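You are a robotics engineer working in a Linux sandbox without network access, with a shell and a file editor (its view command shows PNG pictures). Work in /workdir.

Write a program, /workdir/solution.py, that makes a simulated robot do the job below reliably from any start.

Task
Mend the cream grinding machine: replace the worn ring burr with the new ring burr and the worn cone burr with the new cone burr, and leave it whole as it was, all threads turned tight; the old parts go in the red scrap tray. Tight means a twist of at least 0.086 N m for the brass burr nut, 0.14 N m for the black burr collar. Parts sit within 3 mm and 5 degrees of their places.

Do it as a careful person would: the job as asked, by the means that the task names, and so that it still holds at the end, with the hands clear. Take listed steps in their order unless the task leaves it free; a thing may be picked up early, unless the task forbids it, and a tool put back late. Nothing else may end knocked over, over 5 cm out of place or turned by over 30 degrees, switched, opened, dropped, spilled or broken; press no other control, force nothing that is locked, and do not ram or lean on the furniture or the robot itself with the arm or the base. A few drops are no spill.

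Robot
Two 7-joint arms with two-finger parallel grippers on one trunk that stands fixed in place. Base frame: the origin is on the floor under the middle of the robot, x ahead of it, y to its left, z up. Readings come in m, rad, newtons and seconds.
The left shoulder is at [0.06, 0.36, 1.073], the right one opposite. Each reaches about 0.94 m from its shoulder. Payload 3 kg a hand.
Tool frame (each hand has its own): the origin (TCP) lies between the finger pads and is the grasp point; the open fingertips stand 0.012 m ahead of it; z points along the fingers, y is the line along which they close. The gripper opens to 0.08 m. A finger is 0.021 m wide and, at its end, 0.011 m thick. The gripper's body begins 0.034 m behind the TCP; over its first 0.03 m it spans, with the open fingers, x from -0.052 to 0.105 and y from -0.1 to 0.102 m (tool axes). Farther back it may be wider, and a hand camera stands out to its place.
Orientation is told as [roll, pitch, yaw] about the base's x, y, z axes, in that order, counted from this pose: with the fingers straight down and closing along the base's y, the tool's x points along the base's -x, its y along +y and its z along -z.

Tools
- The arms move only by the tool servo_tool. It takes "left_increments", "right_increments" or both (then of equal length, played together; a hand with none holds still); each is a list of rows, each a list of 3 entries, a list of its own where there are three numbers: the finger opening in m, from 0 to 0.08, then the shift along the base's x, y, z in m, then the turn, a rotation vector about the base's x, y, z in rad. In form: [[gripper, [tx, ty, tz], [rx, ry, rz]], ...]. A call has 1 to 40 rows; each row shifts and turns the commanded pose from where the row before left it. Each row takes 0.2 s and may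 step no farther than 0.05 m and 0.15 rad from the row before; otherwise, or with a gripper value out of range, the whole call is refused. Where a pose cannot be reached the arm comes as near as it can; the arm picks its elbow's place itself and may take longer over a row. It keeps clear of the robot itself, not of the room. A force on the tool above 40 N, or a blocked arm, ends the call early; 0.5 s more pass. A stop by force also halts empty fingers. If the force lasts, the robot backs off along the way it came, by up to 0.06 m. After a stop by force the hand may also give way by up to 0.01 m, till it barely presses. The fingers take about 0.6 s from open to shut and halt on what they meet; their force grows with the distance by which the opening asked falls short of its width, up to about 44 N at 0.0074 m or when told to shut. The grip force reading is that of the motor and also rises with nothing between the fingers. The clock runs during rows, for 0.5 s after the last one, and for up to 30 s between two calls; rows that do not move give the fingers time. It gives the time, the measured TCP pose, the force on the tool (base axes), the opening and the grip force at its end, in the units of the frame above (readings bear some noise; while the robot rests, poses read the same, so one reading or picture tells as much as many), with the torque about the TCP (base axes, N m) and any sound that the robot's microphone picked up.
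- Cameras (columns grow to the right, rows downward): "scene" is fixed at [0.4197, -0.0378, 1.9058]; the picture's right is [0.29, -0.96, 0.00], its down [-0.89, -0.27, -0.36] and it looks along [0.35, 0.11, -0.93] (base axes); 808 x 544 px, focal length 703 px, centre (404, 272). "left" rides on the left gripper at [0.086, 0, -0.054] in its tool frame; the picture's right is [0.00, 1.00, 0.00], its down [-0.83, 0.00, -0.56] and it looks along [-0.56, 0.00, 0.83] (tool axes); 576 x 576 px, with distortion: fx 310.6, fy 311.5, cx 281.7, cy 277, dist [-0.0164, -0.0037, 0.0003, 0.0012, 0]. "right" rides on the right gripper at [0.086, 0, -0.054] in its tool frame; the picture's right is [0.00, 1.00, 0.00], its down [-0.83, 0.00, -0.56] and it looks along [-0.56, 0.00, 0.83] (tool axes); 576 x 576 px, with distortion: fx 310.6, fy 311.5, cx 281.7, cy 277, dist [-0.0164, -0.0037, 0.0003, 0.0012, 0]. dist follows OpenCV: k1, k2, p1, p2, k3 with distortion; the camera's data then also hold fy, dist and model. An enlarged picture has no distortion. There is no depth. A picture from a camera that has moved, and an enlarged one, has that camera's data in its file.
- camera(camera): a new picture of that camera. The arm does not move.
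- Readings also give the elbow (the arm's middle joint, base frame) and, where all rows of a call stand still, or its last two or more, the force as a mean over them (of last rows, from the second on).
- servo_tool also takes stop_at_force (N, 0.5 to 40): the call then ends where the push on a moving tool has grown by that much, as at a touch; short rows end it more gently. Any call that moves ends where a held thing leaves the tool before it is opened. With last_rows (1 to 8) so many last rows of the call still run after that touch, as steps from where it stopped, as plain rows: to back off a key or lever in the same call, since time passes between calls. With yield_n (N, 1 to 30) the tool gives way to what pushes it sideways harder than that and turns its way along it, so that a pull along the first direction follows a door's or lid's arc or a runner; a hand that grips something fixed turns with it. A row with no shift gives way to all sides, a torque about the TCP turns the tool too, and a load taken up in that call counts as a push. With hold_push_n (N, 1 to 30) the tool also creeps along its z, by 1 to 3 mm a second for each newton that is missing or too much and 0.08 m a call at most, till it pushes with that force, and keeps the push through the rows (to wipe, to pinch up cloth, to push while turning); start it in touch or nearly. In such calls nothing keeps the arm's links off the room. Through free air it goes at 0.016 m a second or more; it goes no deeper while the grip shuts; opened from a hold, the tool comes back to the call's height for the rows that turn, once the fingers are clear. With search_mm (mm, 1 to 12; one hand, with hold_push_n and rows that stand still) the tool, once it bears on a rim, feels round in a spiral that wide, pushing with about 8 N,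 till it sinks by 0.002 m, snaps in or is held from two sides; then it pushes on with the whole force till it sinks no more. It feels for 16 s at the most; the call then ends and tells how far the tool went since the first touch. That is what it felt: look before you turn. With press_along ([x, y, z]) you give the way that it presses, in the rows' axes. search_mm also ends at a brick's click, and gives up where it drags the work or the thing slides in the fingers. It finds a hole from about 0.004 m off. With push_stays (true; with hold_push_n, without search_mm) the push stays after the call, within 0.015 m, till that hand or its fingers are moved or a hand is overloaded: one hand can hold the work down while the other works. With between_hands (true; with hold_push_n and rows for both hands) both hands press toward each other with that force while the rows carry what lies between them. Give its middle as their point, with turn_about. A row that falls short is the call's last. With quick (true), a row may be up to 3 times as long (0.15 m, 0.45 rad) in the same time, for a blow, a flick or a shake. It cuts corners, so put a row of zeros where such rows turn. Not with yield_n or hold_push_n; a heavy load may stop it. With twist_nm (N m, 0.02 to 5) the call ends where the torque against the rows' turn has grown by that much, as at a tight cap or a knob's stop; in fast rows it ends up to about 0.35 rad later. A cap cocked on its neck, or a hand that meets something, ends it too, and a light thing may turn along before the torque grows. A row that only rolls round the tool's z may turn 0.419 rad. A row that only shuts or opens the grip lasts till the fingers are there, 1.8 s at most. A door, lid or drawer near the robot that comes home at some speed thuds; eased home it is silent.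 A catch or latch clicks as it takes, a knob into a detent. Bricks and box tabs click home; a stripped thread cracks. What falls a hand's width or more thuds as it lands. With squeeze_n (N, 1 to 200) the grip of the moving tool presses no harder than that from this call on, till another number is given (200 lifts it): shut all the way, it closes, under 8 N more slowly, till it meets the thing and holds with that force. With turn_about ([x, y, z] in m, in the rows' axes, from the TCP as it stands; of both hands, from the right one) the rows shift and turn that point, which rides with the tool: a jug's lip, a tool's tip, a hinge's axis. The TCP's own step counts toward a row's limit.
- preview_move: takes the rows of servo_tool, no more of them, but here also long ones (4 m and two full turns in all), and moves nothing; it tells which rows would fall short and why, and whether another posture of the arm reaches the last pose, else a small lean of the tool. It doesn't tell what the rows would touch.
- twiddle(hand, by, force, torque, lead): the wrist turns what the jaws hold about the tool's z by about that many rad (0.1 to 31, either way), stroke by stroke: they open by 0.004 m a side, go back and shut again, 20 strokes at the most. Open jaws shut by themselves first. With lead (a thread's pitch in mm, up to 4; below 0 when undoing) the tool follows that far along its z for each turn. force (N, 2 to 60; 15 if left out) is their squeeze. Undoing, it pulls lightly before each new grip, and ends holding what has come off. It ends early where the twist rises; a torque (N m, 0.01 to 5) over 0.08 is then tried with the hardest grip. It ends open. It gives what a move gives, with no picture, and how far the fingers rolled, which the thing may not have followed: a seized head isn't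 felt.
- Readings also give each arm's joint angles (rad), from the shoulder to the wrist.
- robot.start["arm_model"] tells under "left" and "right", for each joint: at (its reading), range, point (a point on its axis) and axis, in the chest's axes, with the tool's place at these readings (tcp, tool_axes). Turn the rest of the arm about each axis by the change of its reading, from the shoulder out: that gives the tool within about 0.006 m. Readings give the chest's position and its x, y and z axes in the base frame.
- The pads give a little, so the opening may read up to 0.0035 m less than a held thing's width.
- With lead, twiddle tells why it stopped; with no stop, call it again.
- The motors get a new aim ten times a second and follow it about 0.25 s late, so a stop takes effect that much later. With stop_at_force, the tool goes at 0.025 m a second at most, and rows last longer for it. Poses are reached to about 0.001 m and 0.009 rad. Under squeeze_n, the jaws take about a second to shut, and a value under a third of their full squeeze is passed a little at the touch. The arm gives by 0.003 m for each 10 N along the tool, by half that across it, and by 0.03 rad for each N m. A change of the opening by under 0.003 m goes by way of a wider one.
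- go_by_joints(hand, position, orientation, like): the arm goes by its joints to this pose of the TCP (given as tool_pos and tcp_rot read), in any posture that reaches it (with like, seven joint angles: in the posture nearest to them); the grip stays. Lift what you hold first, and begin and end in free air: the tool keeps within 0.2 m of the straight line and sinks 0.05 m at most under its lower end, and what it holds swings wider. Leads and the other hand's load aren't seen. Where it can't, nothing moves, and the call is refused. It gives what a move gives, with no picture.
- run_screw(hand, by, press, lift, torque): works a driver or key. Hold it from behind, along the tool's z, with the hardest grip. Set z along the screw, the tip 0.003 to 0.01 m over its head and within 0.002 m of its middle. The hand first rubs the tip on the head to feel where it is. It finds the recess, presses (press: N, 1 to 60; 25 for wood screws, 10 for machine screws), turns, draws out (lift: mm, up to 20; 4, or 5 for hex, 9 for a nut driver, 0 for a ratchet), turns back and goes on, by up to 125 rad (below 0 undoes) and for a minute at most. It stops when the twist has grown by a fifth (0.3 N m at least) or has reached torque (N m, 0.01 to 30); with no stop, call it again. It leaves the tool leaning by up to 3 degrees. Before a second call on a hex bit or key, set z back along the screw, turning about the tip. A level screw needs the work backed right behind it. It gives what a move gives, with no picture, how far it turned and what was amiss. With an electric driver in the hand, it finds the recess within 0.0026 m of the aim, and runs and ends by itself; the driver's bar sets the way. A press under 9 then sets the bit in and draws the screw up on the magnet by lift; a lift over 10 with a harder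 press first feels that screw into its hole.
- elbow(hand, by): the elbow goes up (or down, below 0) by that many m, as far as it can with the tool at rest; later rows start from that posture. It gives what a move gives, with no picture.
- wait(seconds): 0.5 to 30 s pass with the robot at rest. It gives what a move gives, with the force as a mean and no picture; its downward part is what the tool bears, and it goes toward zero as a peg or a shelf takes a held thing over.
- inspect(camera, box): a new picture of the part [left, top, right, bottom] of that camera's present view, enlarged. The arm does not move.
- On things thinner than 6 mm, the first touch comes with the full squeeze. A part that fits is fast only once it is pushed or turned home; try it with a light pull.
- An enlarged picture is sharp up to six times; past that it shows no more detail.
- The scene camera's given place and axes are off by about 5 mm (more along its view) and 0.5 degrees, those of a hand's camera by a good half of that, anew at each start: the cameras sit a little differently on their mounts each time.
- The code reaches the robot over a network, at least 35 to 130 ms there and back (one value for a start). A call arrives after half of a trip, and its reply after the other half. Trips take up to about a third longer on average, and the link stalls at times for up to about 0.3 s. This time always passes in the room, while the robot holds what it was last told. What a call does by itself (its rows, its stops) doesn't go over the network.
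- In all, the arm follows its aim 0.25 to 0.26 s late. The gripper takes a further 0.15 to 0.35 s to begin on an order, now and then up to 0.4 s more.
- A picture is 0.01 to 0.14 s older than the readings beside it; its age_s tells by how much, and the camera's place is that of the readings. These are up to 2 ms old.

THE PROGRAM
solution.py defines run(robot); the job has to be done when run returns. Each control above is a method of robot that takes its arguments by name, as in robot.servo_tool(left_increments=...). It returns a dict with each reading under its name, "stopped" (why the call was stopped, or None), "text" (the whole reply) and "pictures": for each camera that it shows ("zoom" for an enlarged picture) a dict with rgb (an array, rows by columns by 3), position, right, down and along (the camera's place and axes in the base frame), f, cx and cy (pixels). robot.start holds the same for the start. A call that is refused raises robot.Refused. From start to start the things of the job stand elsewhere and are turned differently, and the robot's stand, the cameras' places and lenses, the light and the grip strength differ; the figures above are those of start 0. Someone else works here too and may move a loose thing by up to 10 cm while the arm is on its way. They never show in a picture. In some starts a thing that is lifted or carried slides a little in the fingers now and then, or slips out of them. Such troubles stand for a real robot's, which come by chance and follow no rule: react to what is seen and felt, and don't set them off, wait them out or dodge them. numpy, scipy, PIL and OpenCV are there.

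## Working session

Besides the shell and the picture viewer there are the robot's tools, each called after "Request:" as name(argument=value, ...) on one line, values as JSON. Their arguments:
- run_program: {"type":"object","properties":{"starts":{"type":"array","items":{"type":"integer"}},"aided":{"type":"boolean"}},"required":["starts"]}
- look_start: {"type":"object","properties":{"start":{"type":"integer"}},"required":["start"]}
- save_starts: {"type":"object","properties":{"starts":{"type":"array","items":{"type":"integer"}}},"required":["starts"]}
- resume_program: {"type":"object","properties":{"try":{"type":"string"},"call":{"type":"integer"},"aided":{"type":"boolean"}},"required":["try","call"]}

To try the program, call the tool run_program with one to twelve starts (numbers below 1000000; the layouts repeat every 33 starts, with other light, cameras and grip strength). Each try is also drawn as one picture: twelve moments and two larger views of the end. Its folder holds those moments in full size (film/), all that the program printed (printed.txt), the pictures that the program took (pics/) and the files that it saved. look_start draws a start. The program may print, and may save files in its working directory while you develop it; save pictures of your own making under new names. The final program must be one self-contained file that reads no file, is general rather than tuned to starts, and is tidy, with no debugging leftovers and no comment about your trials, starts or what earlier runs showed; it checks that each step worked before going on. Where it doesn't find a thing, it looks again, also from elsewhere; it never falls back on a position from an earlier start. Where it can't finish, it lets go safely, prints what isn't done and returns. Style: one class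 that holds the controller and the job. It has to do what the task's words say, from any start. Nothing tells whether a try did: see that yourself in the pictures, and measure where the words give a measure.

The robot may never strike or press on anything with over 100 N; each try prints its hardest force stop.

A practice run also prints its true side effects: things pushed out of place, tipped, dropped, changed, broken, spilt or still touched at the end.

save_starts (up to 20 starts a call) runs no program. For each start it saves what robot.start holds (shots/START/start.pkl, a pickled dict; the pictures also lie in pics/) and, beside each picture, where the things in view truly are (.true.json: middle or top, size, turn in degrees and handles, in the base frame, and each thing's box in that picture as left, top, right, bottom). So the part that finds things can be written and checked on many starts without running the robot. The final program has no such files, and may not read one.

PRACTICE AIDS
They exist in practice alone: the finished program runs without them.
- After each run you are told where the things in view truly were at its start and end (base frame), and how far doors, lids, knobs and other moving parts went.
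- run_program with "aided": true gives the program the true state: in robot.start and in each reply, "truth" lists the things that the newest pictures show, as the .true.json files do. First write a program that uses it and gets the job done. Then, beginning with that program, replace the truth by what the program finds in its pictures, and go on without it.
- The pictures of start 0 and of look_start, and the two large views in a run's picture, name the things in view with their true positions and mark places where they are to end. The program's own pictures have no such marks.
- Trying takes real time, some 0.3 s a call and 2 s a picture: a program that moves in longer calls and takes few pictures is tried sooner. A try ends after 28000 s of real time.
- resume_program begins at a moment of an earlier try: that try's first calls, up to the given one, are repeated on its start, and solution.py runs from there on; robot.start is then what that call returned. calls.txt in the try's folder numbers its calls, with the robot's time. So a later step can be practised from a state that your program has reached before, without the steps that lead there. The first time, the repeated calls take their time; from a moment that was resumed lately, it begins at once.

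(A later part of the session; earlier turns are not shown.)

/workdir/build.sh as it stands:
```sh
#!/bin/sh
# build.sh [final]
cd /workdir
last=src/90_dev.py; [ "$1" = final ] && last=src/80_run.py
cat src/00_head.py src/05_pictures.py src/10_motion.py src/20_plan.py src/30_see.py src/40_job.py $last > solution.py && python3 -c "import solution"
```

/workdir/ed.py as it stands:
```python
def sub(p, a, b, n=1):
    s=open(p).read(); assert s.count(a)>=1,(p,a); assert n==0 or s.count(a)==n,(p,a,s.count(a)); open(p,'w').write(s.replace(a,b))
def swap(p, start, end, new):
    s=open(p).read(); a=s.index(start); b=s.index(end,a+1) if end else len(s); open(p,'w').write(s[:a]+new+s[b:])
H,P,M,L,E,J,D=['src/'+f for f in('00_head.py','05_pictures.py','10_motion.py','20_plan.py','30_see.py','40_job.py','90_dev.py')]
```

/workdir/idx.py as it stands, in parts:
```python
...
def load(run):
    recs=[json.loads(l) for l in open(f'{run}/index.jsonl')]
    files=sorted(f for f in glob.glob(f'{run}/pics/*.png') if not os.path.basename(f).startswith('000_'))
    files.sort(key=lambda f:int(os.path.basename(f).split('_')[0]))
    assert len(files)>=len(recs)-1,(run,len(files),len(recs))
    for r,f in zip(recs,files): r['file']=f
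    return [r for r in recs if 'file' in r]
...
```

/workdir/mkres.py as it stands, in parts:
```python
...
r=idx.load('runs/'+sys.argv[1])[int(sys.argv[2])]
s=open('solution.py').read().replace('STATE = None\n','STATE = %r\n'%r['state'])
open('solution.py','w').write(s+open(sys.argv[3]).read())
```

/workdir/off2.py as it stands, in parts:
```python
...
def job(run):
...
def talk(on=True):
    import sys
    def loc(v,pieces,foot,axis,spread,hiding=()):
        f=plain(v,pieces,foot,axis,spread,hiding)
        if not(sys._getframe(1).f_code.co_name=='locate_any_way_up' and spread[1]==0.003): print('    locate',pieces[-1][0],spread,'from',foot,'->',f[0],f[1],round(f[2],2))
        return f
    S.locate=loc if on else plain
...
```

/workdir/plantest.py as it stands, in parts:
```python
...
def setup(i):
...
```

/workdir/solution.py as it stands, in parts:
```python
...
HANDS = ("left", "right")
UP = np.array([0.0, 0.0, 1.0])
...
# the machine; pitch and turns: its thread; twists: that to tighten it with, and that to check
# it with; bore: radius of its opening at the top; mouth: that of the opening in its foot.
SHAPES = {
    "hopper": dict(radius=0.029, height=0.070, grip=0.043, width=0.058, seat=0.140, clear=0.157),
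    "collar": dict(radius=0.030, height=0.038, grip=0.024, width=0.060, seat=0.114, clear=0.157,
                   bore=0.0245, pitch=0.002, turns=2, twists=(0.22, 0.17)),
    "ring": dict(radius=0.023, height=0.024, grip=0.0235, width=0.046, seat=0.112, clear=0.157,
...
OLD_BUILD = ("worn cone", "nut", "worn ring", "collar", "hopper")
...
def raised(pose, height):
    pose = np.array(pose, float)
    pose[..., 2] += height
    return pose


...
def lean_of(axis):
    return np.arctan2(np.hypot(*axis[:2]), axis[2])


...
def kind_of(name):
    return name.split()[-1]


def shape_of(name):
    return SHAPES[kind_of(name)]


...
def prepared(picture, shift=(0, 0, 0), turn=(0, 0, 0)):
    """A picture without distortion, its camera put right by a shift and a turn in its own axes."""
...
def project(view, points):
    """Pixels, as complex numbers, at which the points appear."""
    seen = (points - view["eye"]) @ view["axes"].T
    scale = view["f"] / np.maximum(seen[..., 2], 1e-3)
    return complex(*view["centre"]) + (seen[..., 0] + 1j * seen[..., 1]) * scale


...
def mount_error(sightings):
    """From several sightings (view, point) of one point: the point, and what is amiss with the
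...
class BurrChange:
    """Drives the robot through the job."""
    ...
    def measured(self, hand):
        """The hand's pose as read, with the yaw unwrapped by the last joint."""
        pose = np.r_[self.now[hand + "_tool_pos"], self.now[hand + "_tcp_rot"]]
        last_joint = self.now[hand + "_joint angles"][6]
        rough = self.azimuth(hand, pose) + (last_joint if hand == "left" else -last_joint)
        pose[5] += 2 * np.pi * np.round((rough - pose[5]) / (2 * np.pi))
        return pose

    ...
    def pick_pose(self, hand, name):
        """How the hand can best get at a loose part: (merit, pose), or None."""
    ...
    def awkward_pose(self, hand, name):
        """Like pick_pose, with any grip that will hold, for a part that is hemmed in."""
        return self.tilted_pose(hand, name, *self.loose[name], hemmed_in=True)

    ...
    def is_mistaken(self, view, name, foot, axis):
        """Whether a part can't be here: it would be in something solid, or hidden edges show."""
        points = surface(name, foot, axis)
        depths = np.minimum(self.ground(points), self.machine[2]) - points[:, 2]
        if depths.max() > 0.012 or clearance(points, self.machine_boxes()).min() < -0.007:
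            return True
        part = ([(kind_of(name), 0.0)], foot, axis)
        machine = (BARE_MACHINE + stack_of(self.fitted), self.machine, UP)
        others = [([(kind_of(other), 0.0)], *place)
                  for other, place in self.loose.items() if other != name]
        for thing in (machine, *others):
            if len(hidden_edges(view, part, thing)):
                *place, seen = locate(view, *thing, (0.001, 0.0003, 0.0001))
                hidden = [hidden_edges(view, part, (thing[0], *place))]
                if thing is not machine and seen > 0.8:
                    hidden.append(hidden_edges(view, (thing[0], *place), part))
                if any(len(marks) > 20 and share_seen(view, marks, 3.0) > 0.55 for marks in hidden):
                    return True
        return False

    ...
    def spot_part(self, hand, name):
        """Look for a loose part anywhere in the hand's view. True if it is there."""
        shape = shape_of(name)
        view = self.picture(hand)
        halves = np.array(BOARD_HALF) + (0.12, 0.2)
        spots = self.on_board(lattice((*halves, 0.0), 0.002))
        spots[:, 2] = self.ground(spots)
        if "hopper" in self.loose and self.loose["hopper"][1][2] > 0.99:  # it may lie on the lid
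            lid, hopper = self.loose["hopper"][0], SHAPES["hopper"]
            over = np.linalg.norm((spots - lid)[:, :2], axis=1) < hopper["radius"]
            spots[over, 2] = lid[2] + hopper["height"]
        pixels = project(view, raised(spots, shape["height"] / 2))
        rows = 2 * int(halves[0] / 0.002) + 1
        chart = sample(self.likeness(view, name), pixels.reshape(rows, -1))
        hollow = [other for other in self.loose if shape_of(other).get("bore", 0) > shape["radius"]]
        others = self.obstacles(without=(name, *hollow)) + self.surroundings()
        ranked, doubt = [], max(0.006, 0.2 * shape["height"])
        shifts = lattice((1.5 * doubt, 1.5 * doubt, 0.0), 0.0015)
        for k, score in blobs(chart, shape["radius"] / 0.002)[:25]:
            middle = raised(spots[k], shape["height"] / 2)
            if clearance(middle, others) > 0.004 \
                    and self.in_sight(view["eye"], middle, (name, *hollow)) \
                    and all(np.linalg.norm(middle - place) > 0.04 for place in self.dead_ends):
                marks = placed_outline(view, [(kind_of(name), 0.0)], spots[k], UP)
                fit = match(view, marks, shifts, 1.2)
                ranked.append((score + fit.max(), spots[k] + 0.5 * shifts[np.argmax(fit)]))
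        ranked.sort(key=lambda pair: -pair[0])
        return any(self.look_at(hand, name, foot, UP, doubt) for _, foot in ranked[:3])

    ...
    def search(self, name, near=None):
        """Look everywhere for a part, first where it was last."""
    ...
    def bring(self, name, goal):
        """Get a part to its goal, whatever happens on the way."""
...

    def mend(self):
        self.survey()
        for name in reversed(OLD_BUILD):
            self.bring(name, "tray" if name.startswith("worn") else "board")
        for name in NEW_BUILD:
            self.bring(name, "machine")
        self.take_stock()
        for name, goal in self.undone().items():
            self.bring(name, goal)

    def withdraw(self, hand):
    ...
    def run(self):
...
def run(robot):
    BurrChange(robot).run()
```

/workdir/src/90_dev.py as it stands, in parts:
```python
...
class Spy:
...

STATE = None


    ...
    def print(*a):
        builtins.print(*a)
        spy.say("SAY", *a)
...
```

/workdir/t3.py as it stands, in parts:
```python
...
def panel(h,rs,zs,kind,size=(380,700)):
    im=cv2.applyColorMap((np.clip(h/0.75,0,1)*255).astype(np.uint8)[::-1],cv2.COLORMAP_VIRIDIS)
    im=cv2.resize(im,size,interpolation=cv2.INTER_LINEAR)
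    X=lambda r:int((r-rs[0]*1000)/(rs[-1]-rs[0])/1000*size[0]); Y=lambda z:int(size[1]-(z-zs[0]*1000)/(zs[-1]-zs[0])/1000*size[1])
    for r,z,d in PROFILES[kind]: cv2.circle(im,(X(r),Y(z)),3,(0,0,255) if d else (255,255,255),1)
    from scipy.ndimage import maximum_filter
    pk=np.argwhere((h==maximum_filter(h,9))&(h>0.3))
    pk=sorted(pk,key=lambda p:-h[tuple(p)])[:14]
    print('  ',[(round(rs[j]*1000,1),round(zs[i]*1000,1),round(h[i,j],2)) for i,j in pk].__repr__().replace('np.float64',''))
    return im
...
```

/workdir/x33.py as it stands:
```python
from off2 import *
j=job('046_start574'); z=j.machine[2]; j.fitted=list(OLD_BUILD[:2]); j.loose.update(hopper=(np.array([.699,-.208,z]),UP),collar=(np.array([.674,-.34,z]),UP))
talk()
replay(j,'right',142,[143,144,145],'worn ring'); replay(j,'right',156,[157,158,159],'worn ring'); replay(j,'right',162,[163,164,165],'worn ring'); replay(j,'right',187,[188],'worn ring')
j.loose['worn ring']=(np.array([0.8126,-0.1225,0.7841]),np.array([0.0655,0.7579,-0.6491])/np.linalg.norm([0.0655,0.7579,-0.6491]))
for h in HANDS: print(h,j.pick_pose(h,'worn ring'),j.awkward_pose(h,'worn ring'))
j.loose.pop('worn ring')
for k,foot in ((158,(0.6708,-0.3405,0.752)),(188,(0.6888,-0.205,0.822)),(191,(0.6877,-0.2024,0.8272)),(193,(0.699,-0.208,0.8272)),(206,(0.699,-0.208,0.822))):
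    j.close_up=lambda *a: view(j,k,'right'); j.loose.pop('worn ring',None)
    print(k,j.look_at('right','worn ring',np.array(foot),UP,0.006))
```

View /workdir/v.png

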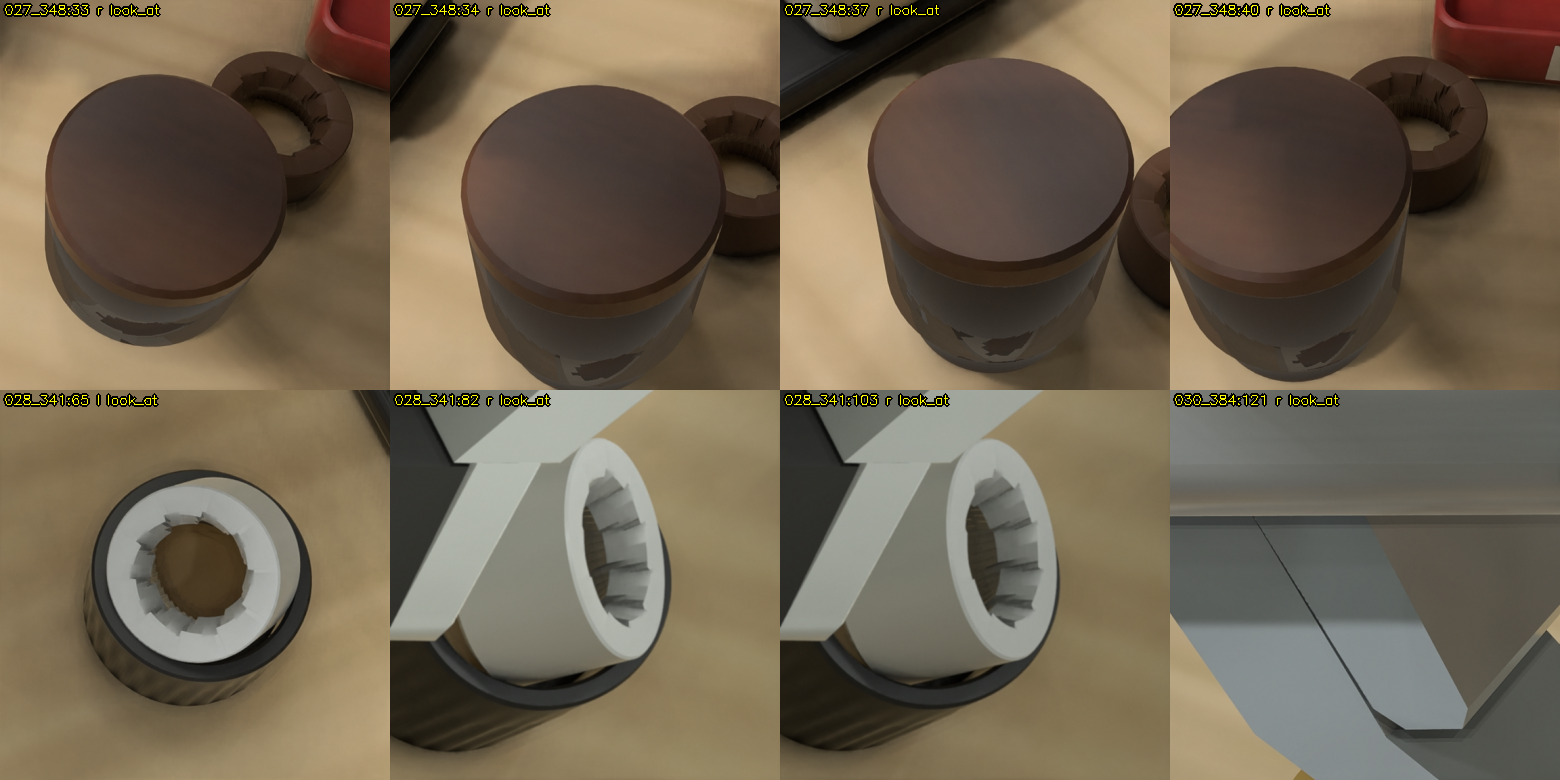

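```bash
cd /workdir && cat > x37.py <<'EOF'
import pickle,base64,numpy as np,cv2,idx,solution as S,off2
from solution import *
recs=idx.load('runs/028_start341')
def at(k):
    r=recs[k]; j=object.__new__(BurrChange); j.__dict__.update(pickle.loads(base64.b64decode(r['state'])))
    p={k:(np.array(v) if isinstance(v,list) else v) for k,v in r['meta'].items()}; p['rgb']=cv2.imread(r['file'])[...,::-1].copy()
    return j,dict(prepared(p,*j.mount_error[r['hand']]),camera=r['hand']),r
if __name__=='__main__':
    for k in range(52,86):
        j,v,r=at(k); print(k,r['hand'],r['tag'][-45:],{n:(j.loose[n][0]-j.machine,j.loose[n][1]) for n in ('new ring','collar') if n in j.loose})
EOF
python3 x37.py | sed 's/array//g' | cut -c1-210
```

```text
52 right move>find>search>spot_part>picture {'collar': (([-0.0156,  0.131 , -0.0008]), ([0., 0., 1.]))}
53 right move>find>search>spot_part>look_at>close_up {'collar': (([-0.0156,  0.131 , -0.0008]), ([0., 0., 1.]))}
54 right move>find>search>spot_part>look_at>close_up {'collar': (([-0.0156,  0.131 , -0.0008]), ([0., 0., 1.]))}
55 right move>find>search>spot_part>look_at>close_up {'collar': (([-0.0156,  0.131 , -0.0008]), ([0., 0., 1.]))}
56 left move>find>search>spot_part>picture {'collar': (([-0.0156,  0.131 , -0.0008]), ([0., 0., 1.]))}
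57 left move>find>search>spot_part>look_at>close_up {'collar': (([-0.0156,  0.131 , -0.0008]), ([0., 0., 1.]))}
58 left tch>move>fetch>pick>approach>look_at>close_up {'new ring': (([-0.0065,  0.1142,  0.0067]), ([-0.1892,  0.3357,  0.9228])), 'collar': (([-0.0156,  0.131 , -0.0008]), ([0., 0., 1.]))}
59 left move>fetch>move>find>look_at>close_up {'new ring': (([-0.0065,  0.1142,  0.0067]), ([-0.1892,  0.3357,  0.9228])), 'collar': (([-0.0146,  0.1292, -0.0001]), ([0., 0., 1.]))}
60 right _stock>place_machine>look_at_machine>close_up {'new ring': (([-0.0065,  0.1142,  0.0067]), ([-0.1892,  0.3357,  0.9228])), 'collar': (([-0.0148,  0.1294, -0.0002]), ([0., 0., 1.]))}
61 right e>take_stock>place_machine>look_round>picture {'new ring': (([-0.0068,  0.1141,  0.0067]), ([-0.1892,  0.3357,  0.9228])), 'collar': (([-0.0152,  0.1293, -0.0002]), ([0., 0., 1.]))}
62 left e>take_stock>place_machine>look_round>picture {'new ring': (([-0.0068,  0.1141,  0.0067]), ([-0.1892,  0.3357,  0.9228])), 'collar': (([-0.0152,  0.1293, -0.0002]), ([0., 0., 1.]))}
63 right move>fetch>move>take_stock>picture {'new ring': (([-0.0068,  0.1141,  0.0067]), ([-0.1892,  0.3357,  0.9228])), 'collar': (([-0.0152,  0.1293, -0.0002]), ([0., 0., 1.]))}
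64 right fetch>move>take_stock>search>look_at>close_up {'new ring': (([-0.0068,  0.1141,  0.0067]), ([-0.1892,  0.3357,  0.9228])), 'collar': (([-0.0152,  0.1293, -0.0002]), ([0., 0., 1.]))}
65 left fetch>move>take_stock>search>look_at>close_up {'new ring': (([-0.0068,  0.1141,  0.0067]), ([-0.1892,  0.3357,  0.9228]))}
66 right fetch>move>take_stock>search>look_at>close_up {'new ring': (([-0.0068,  0.1141,  0.0067]), ([-0.1892,  0.3357,  0.9228])), 'collar': (([-0.0144,  0.1293, -0.0001]), ([0., 0., 1.]))}
67 right fetch>move>take_stock>search>look_at>close_up {'new ring': (([-0.0068,  0.1141,  0.0067]), ([-0.1892,  0.3357,  0.9228])), 'collar': (([-0.0144,  0.1293, -0.0001]), ([0., 0., 1.]))}
68 left fetch>move>take_stock>search>look_at>close_up {'collar': (([-0.0144,  0.1293, -0.0001]), ([0., 0., 1.]))}
69 left move>find>look_at>close_up {'new ring': (([-0.0115,  0.1347,  0.0248]), ([-0.1906, -0.0341,  0.9811])), 'collar': (([-0.0144,  0.1293, -0.0001]), ([0., 0., 1.]))}
70 left >fetch>place_machine>look_at_machine>close_up {'new ring': (([-0.0115,  0.135 ,  0.0258]), ([-0.1895, -0.0429,  0.9809])), 'collar': (([-0.0144,  0.1293, -0.0001]), ([0., 0., 1.]))}
71 left move>fetch>pick>approach>look_at>close_up {'new ring': (([-0.0113,  0.1349,  0.0258]), ([-0.1895, -0.0429,  0.9809])), 'collar': (([-0.0142,  0.1293, -0.0001]), ([0., 0., 1.]))}
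72 left move>fetch>pick>approach>look_at>close_up {'new ring': (([-0.0126,  0.1234,  0.0329]), ([-0.1816,  0.5381,  0.8231])), 'collar': (([-0.0142,  0.1293, -0.0001]), ([0., 0., 1.]))}
73 left move>find>search>spot_part>picture {'collar': (([-0.0142,  0.1293, -0.0001]), ([0., 0., 1.]))}
74 left move>find>search>spot_part>look_at>close_up {'collar': (([-0.0142,  0.1293, -0.0001]), ([0., 0., 1.]))}
75 left move>find>search>spot_part>look_at>close_up {'collar': (([-0.0142,  0.1293, -0.0001]), ([0., 0., 1.]))}
76 left move>find>search>spot_part>look_at>close_up {'collar': (([-0.0142,  0.1293, -0.0001]), ([0., 0., 1.]))}
77 right move>find>search>spot_part>picture {'collar': (([-0.0142,  0.1293, -0.0001]), ([0., 0., 1.]))}
78 right move>find>search>spot_part>look_at>close_up {'collar': (([-0.0142,  0.1293, -0.0001]), ([0., 0., 1.]))}
79 right move>find>search>spot_part>look_at>close_up {'collar': (([-0.0142,  0.1293, -0.0001]), ([0., 0., 1.]))}
80 right move>find>search>spot_part>look_at>close_up {'collar': (([-0.0142,  0.1293, -0.0001]), ([0., 0., 1.]))}
81 right move>find>search>spot_part>picture {'collar': (([-0.0142,  0.1293, -0.0001]), ([0., 0., 1.]))}
82 right move>find>search>spot_part>look_at>close_up {'collar': (([-0.0142,  0.1293, -0.0001]), ([0., 0., 1.]))}
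83 right tch>move>fetch>pick>approach>look_at>close_up {'new ring': (([-0.0257,  0.1533,  0.0003]), ([ 0.3796, -0.4554,  0.8053])), 'collar': (([-0.0142,  0.1293, -0.0001]), ([0., 0., 1.]))}
84 right move>fetch>move>find>look_at>close_up {'new ring': (([-0.0257,  0.1533,  0.0003]), ([ 0.3796, -0.4554,  0.8053])), 'collar': (([-0.0138,  0.1295, -0.0004]), ([0., 0., 1.]))}
85 right _stock>place_machine>look_at_machine>close_up {'new ring': (([-0.0257,  0.1533,  0.0003]), ([ 0.3796, -0.4554,  0.8053])), 'collar': (([-0.0141,  0.1294, -0.0004]), ([0., 0., 1.]))}
```

```bash
cd /workdir && cat > x38.py <<'EOF'
from ed import *
sub(E,'''        others = [([(kind_of(other), 0.0)], *place)
                  for other, place in self.loose.items() if other != name]
        for thing in (machine, *others):''','''        others = [([(kind_of(other), 0.0)], *place) for other, place in self.loose.items()
                  if other != name and lean_of(place[1]) < 0.01]
        for thing in (machine, *others):''')
swap(E,'''        if "hopper" in self.loose and self.loose["hopper"][1][2] > 0.99''','        pixels = project(view, raised(spots','''        for other, (foot, axis) in self.loose.items():  # it may lie on another part
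            hole, height = shape_of(other).get("ledge", (np.inf, 0.0))
            if lean_of(axis) < 0.1 and shape["radius"] > hole:
                over = np.linalg.norm((spots - foot)[:, :2], axis=1) < shape_of(other)["radius"]
                spots[over, 2] = foot[2] + height
''')
sub(H,'''# it with; bore: radius of its opening at the top; mouth: that of the opening in its foot.''','''# it with; bore: radius of its opening at the top; mouth: that of the opening in its foot;
# ledge: the radius over which a thing dropped on it stays on it, and at what height.''')
sub(H,'''width=0.058, seat=0.140, clear=0.157),''','''width=0.058, seat=0.140, clear=0.157,
                   ledge=(0.0, 0.07)),''')
sub(H,'bore=0.0245, pitch=0.002','bore=0.0245, ledge=(0.019, 0.03), pitch=0.002')
EOF
python3 x38.py; sh build.sh final; awk 'length>100' solution.py; cat > x39.py <<'EOF'
from x37 import *
off2.talk(False)
j,v,r=at(65); print('collar',j.is_mistaken(v,'collar',j.machine+(-0.0144,0.1293,0),UP))
for w,zs in ((52,(53,54,55)),(56,(57,)),(73,(74,75,76)),(77,(78,79,80)),(81,(82,))):
    j,v,r=at(w); j.dead_ends=[]; j.picture=lambda h:v
    def cu(h,m,rad):
        vs=[at(k)[1] for k in zs]; b=min(vs,key=lambda x:abs(project(x,m)-288-288j)); print('   zoom',m-j.machine,np.round(project(b,m))); return b
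    j.close_up=cu
    ok=j.spot_part(r['hand'],'new ring'); print(w,ok,ok and (j.loose['new ring'][0]-j.machine,j.loose['new ring'][1]), ok and [j.pick_pose(h,'new ring') or j.awkward_pose(h,'new ring') for h in HANDS],flush=True)
EOF
export OMP_NUM_THREADS=1; python3 x39.py > b1.txt 2>&1 & python3 x33.py 2>&1 | grep -v '^  ' > b2.txt; wait; cat b1.txt b2.txt | sed 's/array//g; s/np.float64//g'| cut -c1-250
```

```text
collar False
   zoom [-0.0171  0.1267  0.0412] (310+311j)
52 True (([-0.0121,  0.1231,  0.0333]), ([-0.2134,  0.5584,  0.8016])) [((-0.0012238844971519587), ([ 0.6963,  0.044 ,  0.805 ,  0.    , -0.3   , -1.2058])), ((-0.0015986695791885925), ([0.6963, 0.044 , 0.805 , 0.    , 0.3   , 1.9358]))]
   zoom [-0.1871 -0.0493  0.    ] (-928-247j)
   zoom [-0.1896  0.3242  0.    ] (965-1218j)
   zoom [-0.1831  0.1617  0.    ] (88-729j)
56 False False False
   zoom [-0.0152  0.1306  0.0419] (313+268j)
73 True (([-0.0119,  0.1233,  0.0329]), ([-0.1751,  0.5343,  0.827 ])) [((-0.0017178313100138505), ([ 0.6975,  0.0434,  0.8051,  0.    , -0.2   , -1.254 ])), ((-0.002035752041857302), ([0.6975, 0.0434, 0.8051, 0.    , 0.2   , 1.8876]))]
   zoom [-0.1922 -0.3104  0.    ] (319+322j)
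   zoom [-0.0157  0.1231  0.0419] (417+278j)
77 True (([-0.0118,  0.1235,  0.033 ]), ([-0.1736,  0.5293,  0.8305])) [((-0.0014330004262027244), ([ 0.6976,  0.0435,  0.8053,  0.    , -0.2   , -1.2539])), ((-0.001750888685322679), ([0.6976, 0.0435, 0.8053, 0.    , 0.2   , 1.8876]))]
   zoom [-0.0052  0.1248  0.0419] (378+268j)
81 True (([-0.0116,  0.1235,  0.0323]), ([-0.1647,  0.532 ,  0.8306])) [((-0.002582229096560119), ([ 0.6982,  0.043 ,  0.8047,  0.    , -0.1   , -1.2706])), ((-0.003196759156439165), ([ 0.6982,  0.043 ,  0.8047,  0.    , -0.1   , -1.2706]))]
142 True (([ 0.8126, -0.1225,  0.7842]), ([ 0.0655,  0.7579, -0.6491]))
156 True (([ 0.8128, -0.1226,  0.7837]), ([ 0.0639,  0.7563, -0.6511]))
162 True (([ 0.8136, -0.1053,  0.7682]), ([-0.0546, -0.7503,  0.6588]))
187 out of pictures None
left None None
right None ((-0.12989865874678044), ([ 0.8133, -0.1172,  0.786 ,  0.    ,  0.4   , -1.5942]))
158 False
188 False
191 False
193 False
206 False
```

Request:
save_starts(starts=[574])

```text
shots/574: start.pkl, pics/000_scene.true.json, pics/000_right.true.json, pics/000_left.true.json
```

```bash
cd /workdir && cat > x40.py <<'EOF'
import subprocess; subprocess.run(['sh','build.sh'])
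import base64, plantest, off2
from off2 import *
j0=job('046_start574'); j=plantest.setup(574); j.mount_error=j0.mount_error; j.board_tint=j0.board_tint
z=j.machine[2]; j.fitted=list(OLD_BUILD[:2]); j.loose.update(hopper=(np.array([.699,-.208,z]),UP),collar=(np.array([.674,-.34,z]),UP))
for hand, side in zip(HANDS, (1, -1)):
    x,_,zz=j.shoulder[hand]+(0.54,0,0.2); j.rest[hand]=np.array([x,j.machine[1]+0.33*side,zz,0,0,0])
state={a:b for a,b in j.__dict__.items() if a not in ("robot","now","lens") and not callable(b)}
state["lens"]={c:dict(v,rgb=v["rgb"].shape,edges={}) for c,v in j.lens.items()}
s=open('solution.py').read().replace('STATE = None\n','STATE = %r\n'%base64.b64encode(pickle.dumps(state)).decode())
open('solution.py','w').write(s+'''

def mend(self):
    self.aim = {h: self.measured(h) for h in HANDS}
    self.search("worn ring", np.array([0.80, -0.12, self.machine[2]]))
    self.bring("worn ring", "tray")


BurrChange.mend = mend
''')
EOF
python3 x40.py
```

```text
(no output)
```

Request:
resume_program(try="046_start574", call=114, aided=true)

```text
start 574: the program ran to its end; ended at 289 s after 54 calls; force stops 0; side effects: none; picture: runs/048_start574/film.png
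truly, at the start (base frame, m): new cone burr middle [0.631, 0.047, 0.764], turned -83.0 degrees; new ring burr middle [0.752, 0.195, 0.764], turned -18.0 degrees; bean hopper middle [0.763, -0.04, 0.923], turned -90.0 degrees; black burr collar middle [0.763, -0.04, 0.885], turned -90.0 degrees; walnut hopper lid middle [0.763, -0.04, 0.955], turned -90.0 degrees; scrap top [0.858, -0.285, 0.756], turned -90.0 degrees
truly, at the end (base frame, m): new cone burr middle [0.631, 0.047, 0.764], turned -82.0 degrees; new ring burr middle [0.752, 0.195, 0.764], turned -18.0 degrees; bean hopper middle [0.7, -0.208, 0.783], turned -88.0 degrees; brass burr nut middle [0.763, -0.04, 0.899], turned -90.0 degrees; black burr collar middle [0.675, -0.34, 0.771], turned -81.0 degrees; walnut hopper lid middle [0.7, -0.208, 0.815], turned -88.0 degrees; worn ring burr middle [0.851, -0.26, 0.768], turned 29.0 degrees; worn cone burr middle [0.763, -0.04, 0.879], turned -90.0 degrees; scrap top [0.857, -0.298, 0.756], turned -83.0 degrees
not done: the worn cone to the tray, the new cone to the machine, the new ring to the machine, the collar to the machine, the hopper to the machine
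```

```bash
cd /workdir && sh build.sh final && wc -l solution.py && awk 'length>100' solution.py | head; grep -n -i "truth\|debug\|dev\b\|pickle\|open(" solution.py | head; python3 -m py_compile solution.py && echo ok; diff <(cat old/final_045.py) solution.py | head -300
```

```text
1851 solution.py
ok
41c41,42
< # it with; bore: radius of its opening at the top; mouth: that of the opening in its foot.
---
> # it with; bore: radius of its opening at the top; mouth: that of the opening in its foot;
> # ledge: the radius over which a thing dropped on it stays on it, and at what height.
43c44,45
<     "hopper": dict(radius=0.029, height=0.070, grip=0.043, width=0.058, seat=0.140, clear=0.157),
---
>     "hopper": dict(radius=0.029, height=0.070, grip=0.043, width=0.058, seat=0.140, clear=0.157,
>                    ledge=(0.0, 0.07)),
45c47
<                    bore=0.0245, pitch=0.002, turns=2, twists=(0.22, 0.17)),
---
>                    bore=0.0245, ledge=(0.019, 0.03), pitch=0.002, turns=2, twists=(0.22, 0.17)),
80,82c82,84
< # Boxes of the machine round its shaft (the spout is at -x): x from and to, y from and to, height.
< MACHINE_BOXES = ((-0.054, 0.051, -0.056, 0.051, 0.112), (-0.089, 0.053, -0.053, 0.053, 0.013),
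<                  (-0.082, -0.05, -0.012, 0.012, 0.104))
---
> # The machine's body, plate, spout and switch, from its shaft: x from and to, y from and to, height.
> MACHINE_BOXES = ((-0.054, 0.051, -0.051, 0.051, 0.112), (-0.089, 0.053, -0.053, 0.053, 0.013),
>                  (-0.082, -0.05, -0.012, 0.012, 0.104), (-0.016, 0.018, -0.057, -0.045, 0.06))
321a324,330
> def hidden_edges(view, front, back):
>     """What one stack hides of the outline of another. Each is given as (pieces, foot, axis)."""
>     (pieces, foot, axis), marks = front, placed_outline(view, *back)
>     turn = standing(axis)
>     return marks[is_hidden((marks[:, 0] - foot) @ turn, (view["eye"] - foot) @ turn, pieces)]
> 
> 
565a575
>         self.attempts = 0  # at the part in hand; as they add up, it is looked for from other sides
1144a1155
>         yaws = np.roll((0, -0.9, 0.9, -1.7, 1.7, sum(YAW_RANGE[hand]) * 2), -(self.attempts // 2))
1146,1147c1157
<                           for yaw in (0, -0.9, 0.9, -1.7, 1.7, sum(YAW_RANGE[hand]) * 2)
<                           for pitch in (0.3, 0.0, 0.55)])
---
>                           for yaw in yaws for pitch in (0.3, 0.0, 0.55)])
1288,1289c1298,1301
<         """Whether a part can't be here: it would be in the machine, or hide edges that show."""
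<         if clearance(surface(name, foot, axis), self.machine_boxes()).min() < -0.004:
---
>         """Whether a part can't be here: it would be in something solid, or hidden edges show."""
>         points = surface(name, foot, axis)
>         depths = np.minimum(self.ground(points), self.machine[2]) - points[:, 2]
>         if depths.max() > 0.012 or clearance(points, self.machine_boxes()).min() < -0.007:
1291,1298c1303,1315
<         if np.linalg.norm(foot - raised(self.machine, 0.13)) > 0.06:
<             return False
<         pieces, turn = BARE_MACHINE + stack_of(self.fitted), standing(axis)
<         base = locate(view, pieces, self.machine, UP, (0.001, 0.0003, 0.0001))[0]
<         marks = placed_outline(view, pieces, base, UP)
<         hidden = marks[is_hidden((marks[:, 0] - foot) @ turn, (view["eye"] - foot) @ turn,
<                                  [(kind_of(name), 0.0)])]
<         return len(hidden) > 20 and share_seen(view, hidden, 3.0) > 0.55
---
>         part = ([(kind_of(name), 0.0)], foot, axis)
>         machine = (BARE_MACHINE + stack_of(self.fitted), self.machine, UP)
>         others = [([(kind_of(other), 0.0)], *place) for other, place in self.loose.items()
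>                   if other != name and lean_of(place[1]) < 0.01]
>         for thing in (machine, *others):
>             if len(hidden_edges(view, part, thing)):
>                 *place, seen = locate(view, *thing, (0.001, 0.0003, 0.0001))
>                 hidden = [hidden_edges(view, part, (thing[0], *place))]
>                 if thing is not machine and seen > 0.8:
>                     hidden.append(hidden_edges(view, (thing[0], *place), part))
>                 if any(len(marks) > 20 and share_seen(view, marks, 3.0) > 0.55 for marks in hidden):
>                     return True
>         return False
1333,1336c1350,1354
<         if "hopper" in self.loose and self.loose["hopper"][1][2] > 0.99:  # it may lie on the lid
<             lid, hopper = self.loose["hopper"][0], SHAPES["hopper"]
<             over = np.linalg.norm((spots - lid)[:, :2], axis=1) < hopper["radius"]
<             spots[over, 2] = lid[2] + hopper["height"]
---
>         for other, (foot, axis) in self.loose.items():  # it may lie on another part
>             hole, height = shape_of(other).get("ledge", (np.inf, 0.0))
>             if lean_of(axis) < 0.1 and shape["radius"] > hole:
>                 over = np.linalg.norm((spots - foot)[:, :2], axis=1) < shape_of(other)["radius"]
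>                 spots[over, 2] = foot[2] + height
1342c1360,1361
<         ranked = []
---
>         ranked, doubt = [], max(0.006, 0.2 * shape["height"])
>         shifts = lattice((1.5 * doubt, 1.5 * doubt, 0.0), 0.0015)
1349d1367
<                 shifts = lattice((0.009, 0.009, 0.0), 0.0015)
1353c1371
<         return any(self.look_at(hand, name, foot, UP, 0.006) for _, foot in ranked[:3])
---
>         return any(self.look_at(hand, name, foot, UP, doubt) for _, foot in ranked[:3])
1782,1786c1800,1805
<         for _ in range(12):
<             if self.where(name) != goal:
<                 self.move(name, goal)
<         if self.where(name) != goal:
<             raise RuntimeError(f"the {name} did not get to the {goal}")
---
>         while self.where(name) != goal:
>             if self.attempts == 12:
>                 raise RuntimeError(f"the {name} did not get to the {goal}")
>             self.move(name, goal)
>             self.attempts += 1
>         self.attempts = 0
```

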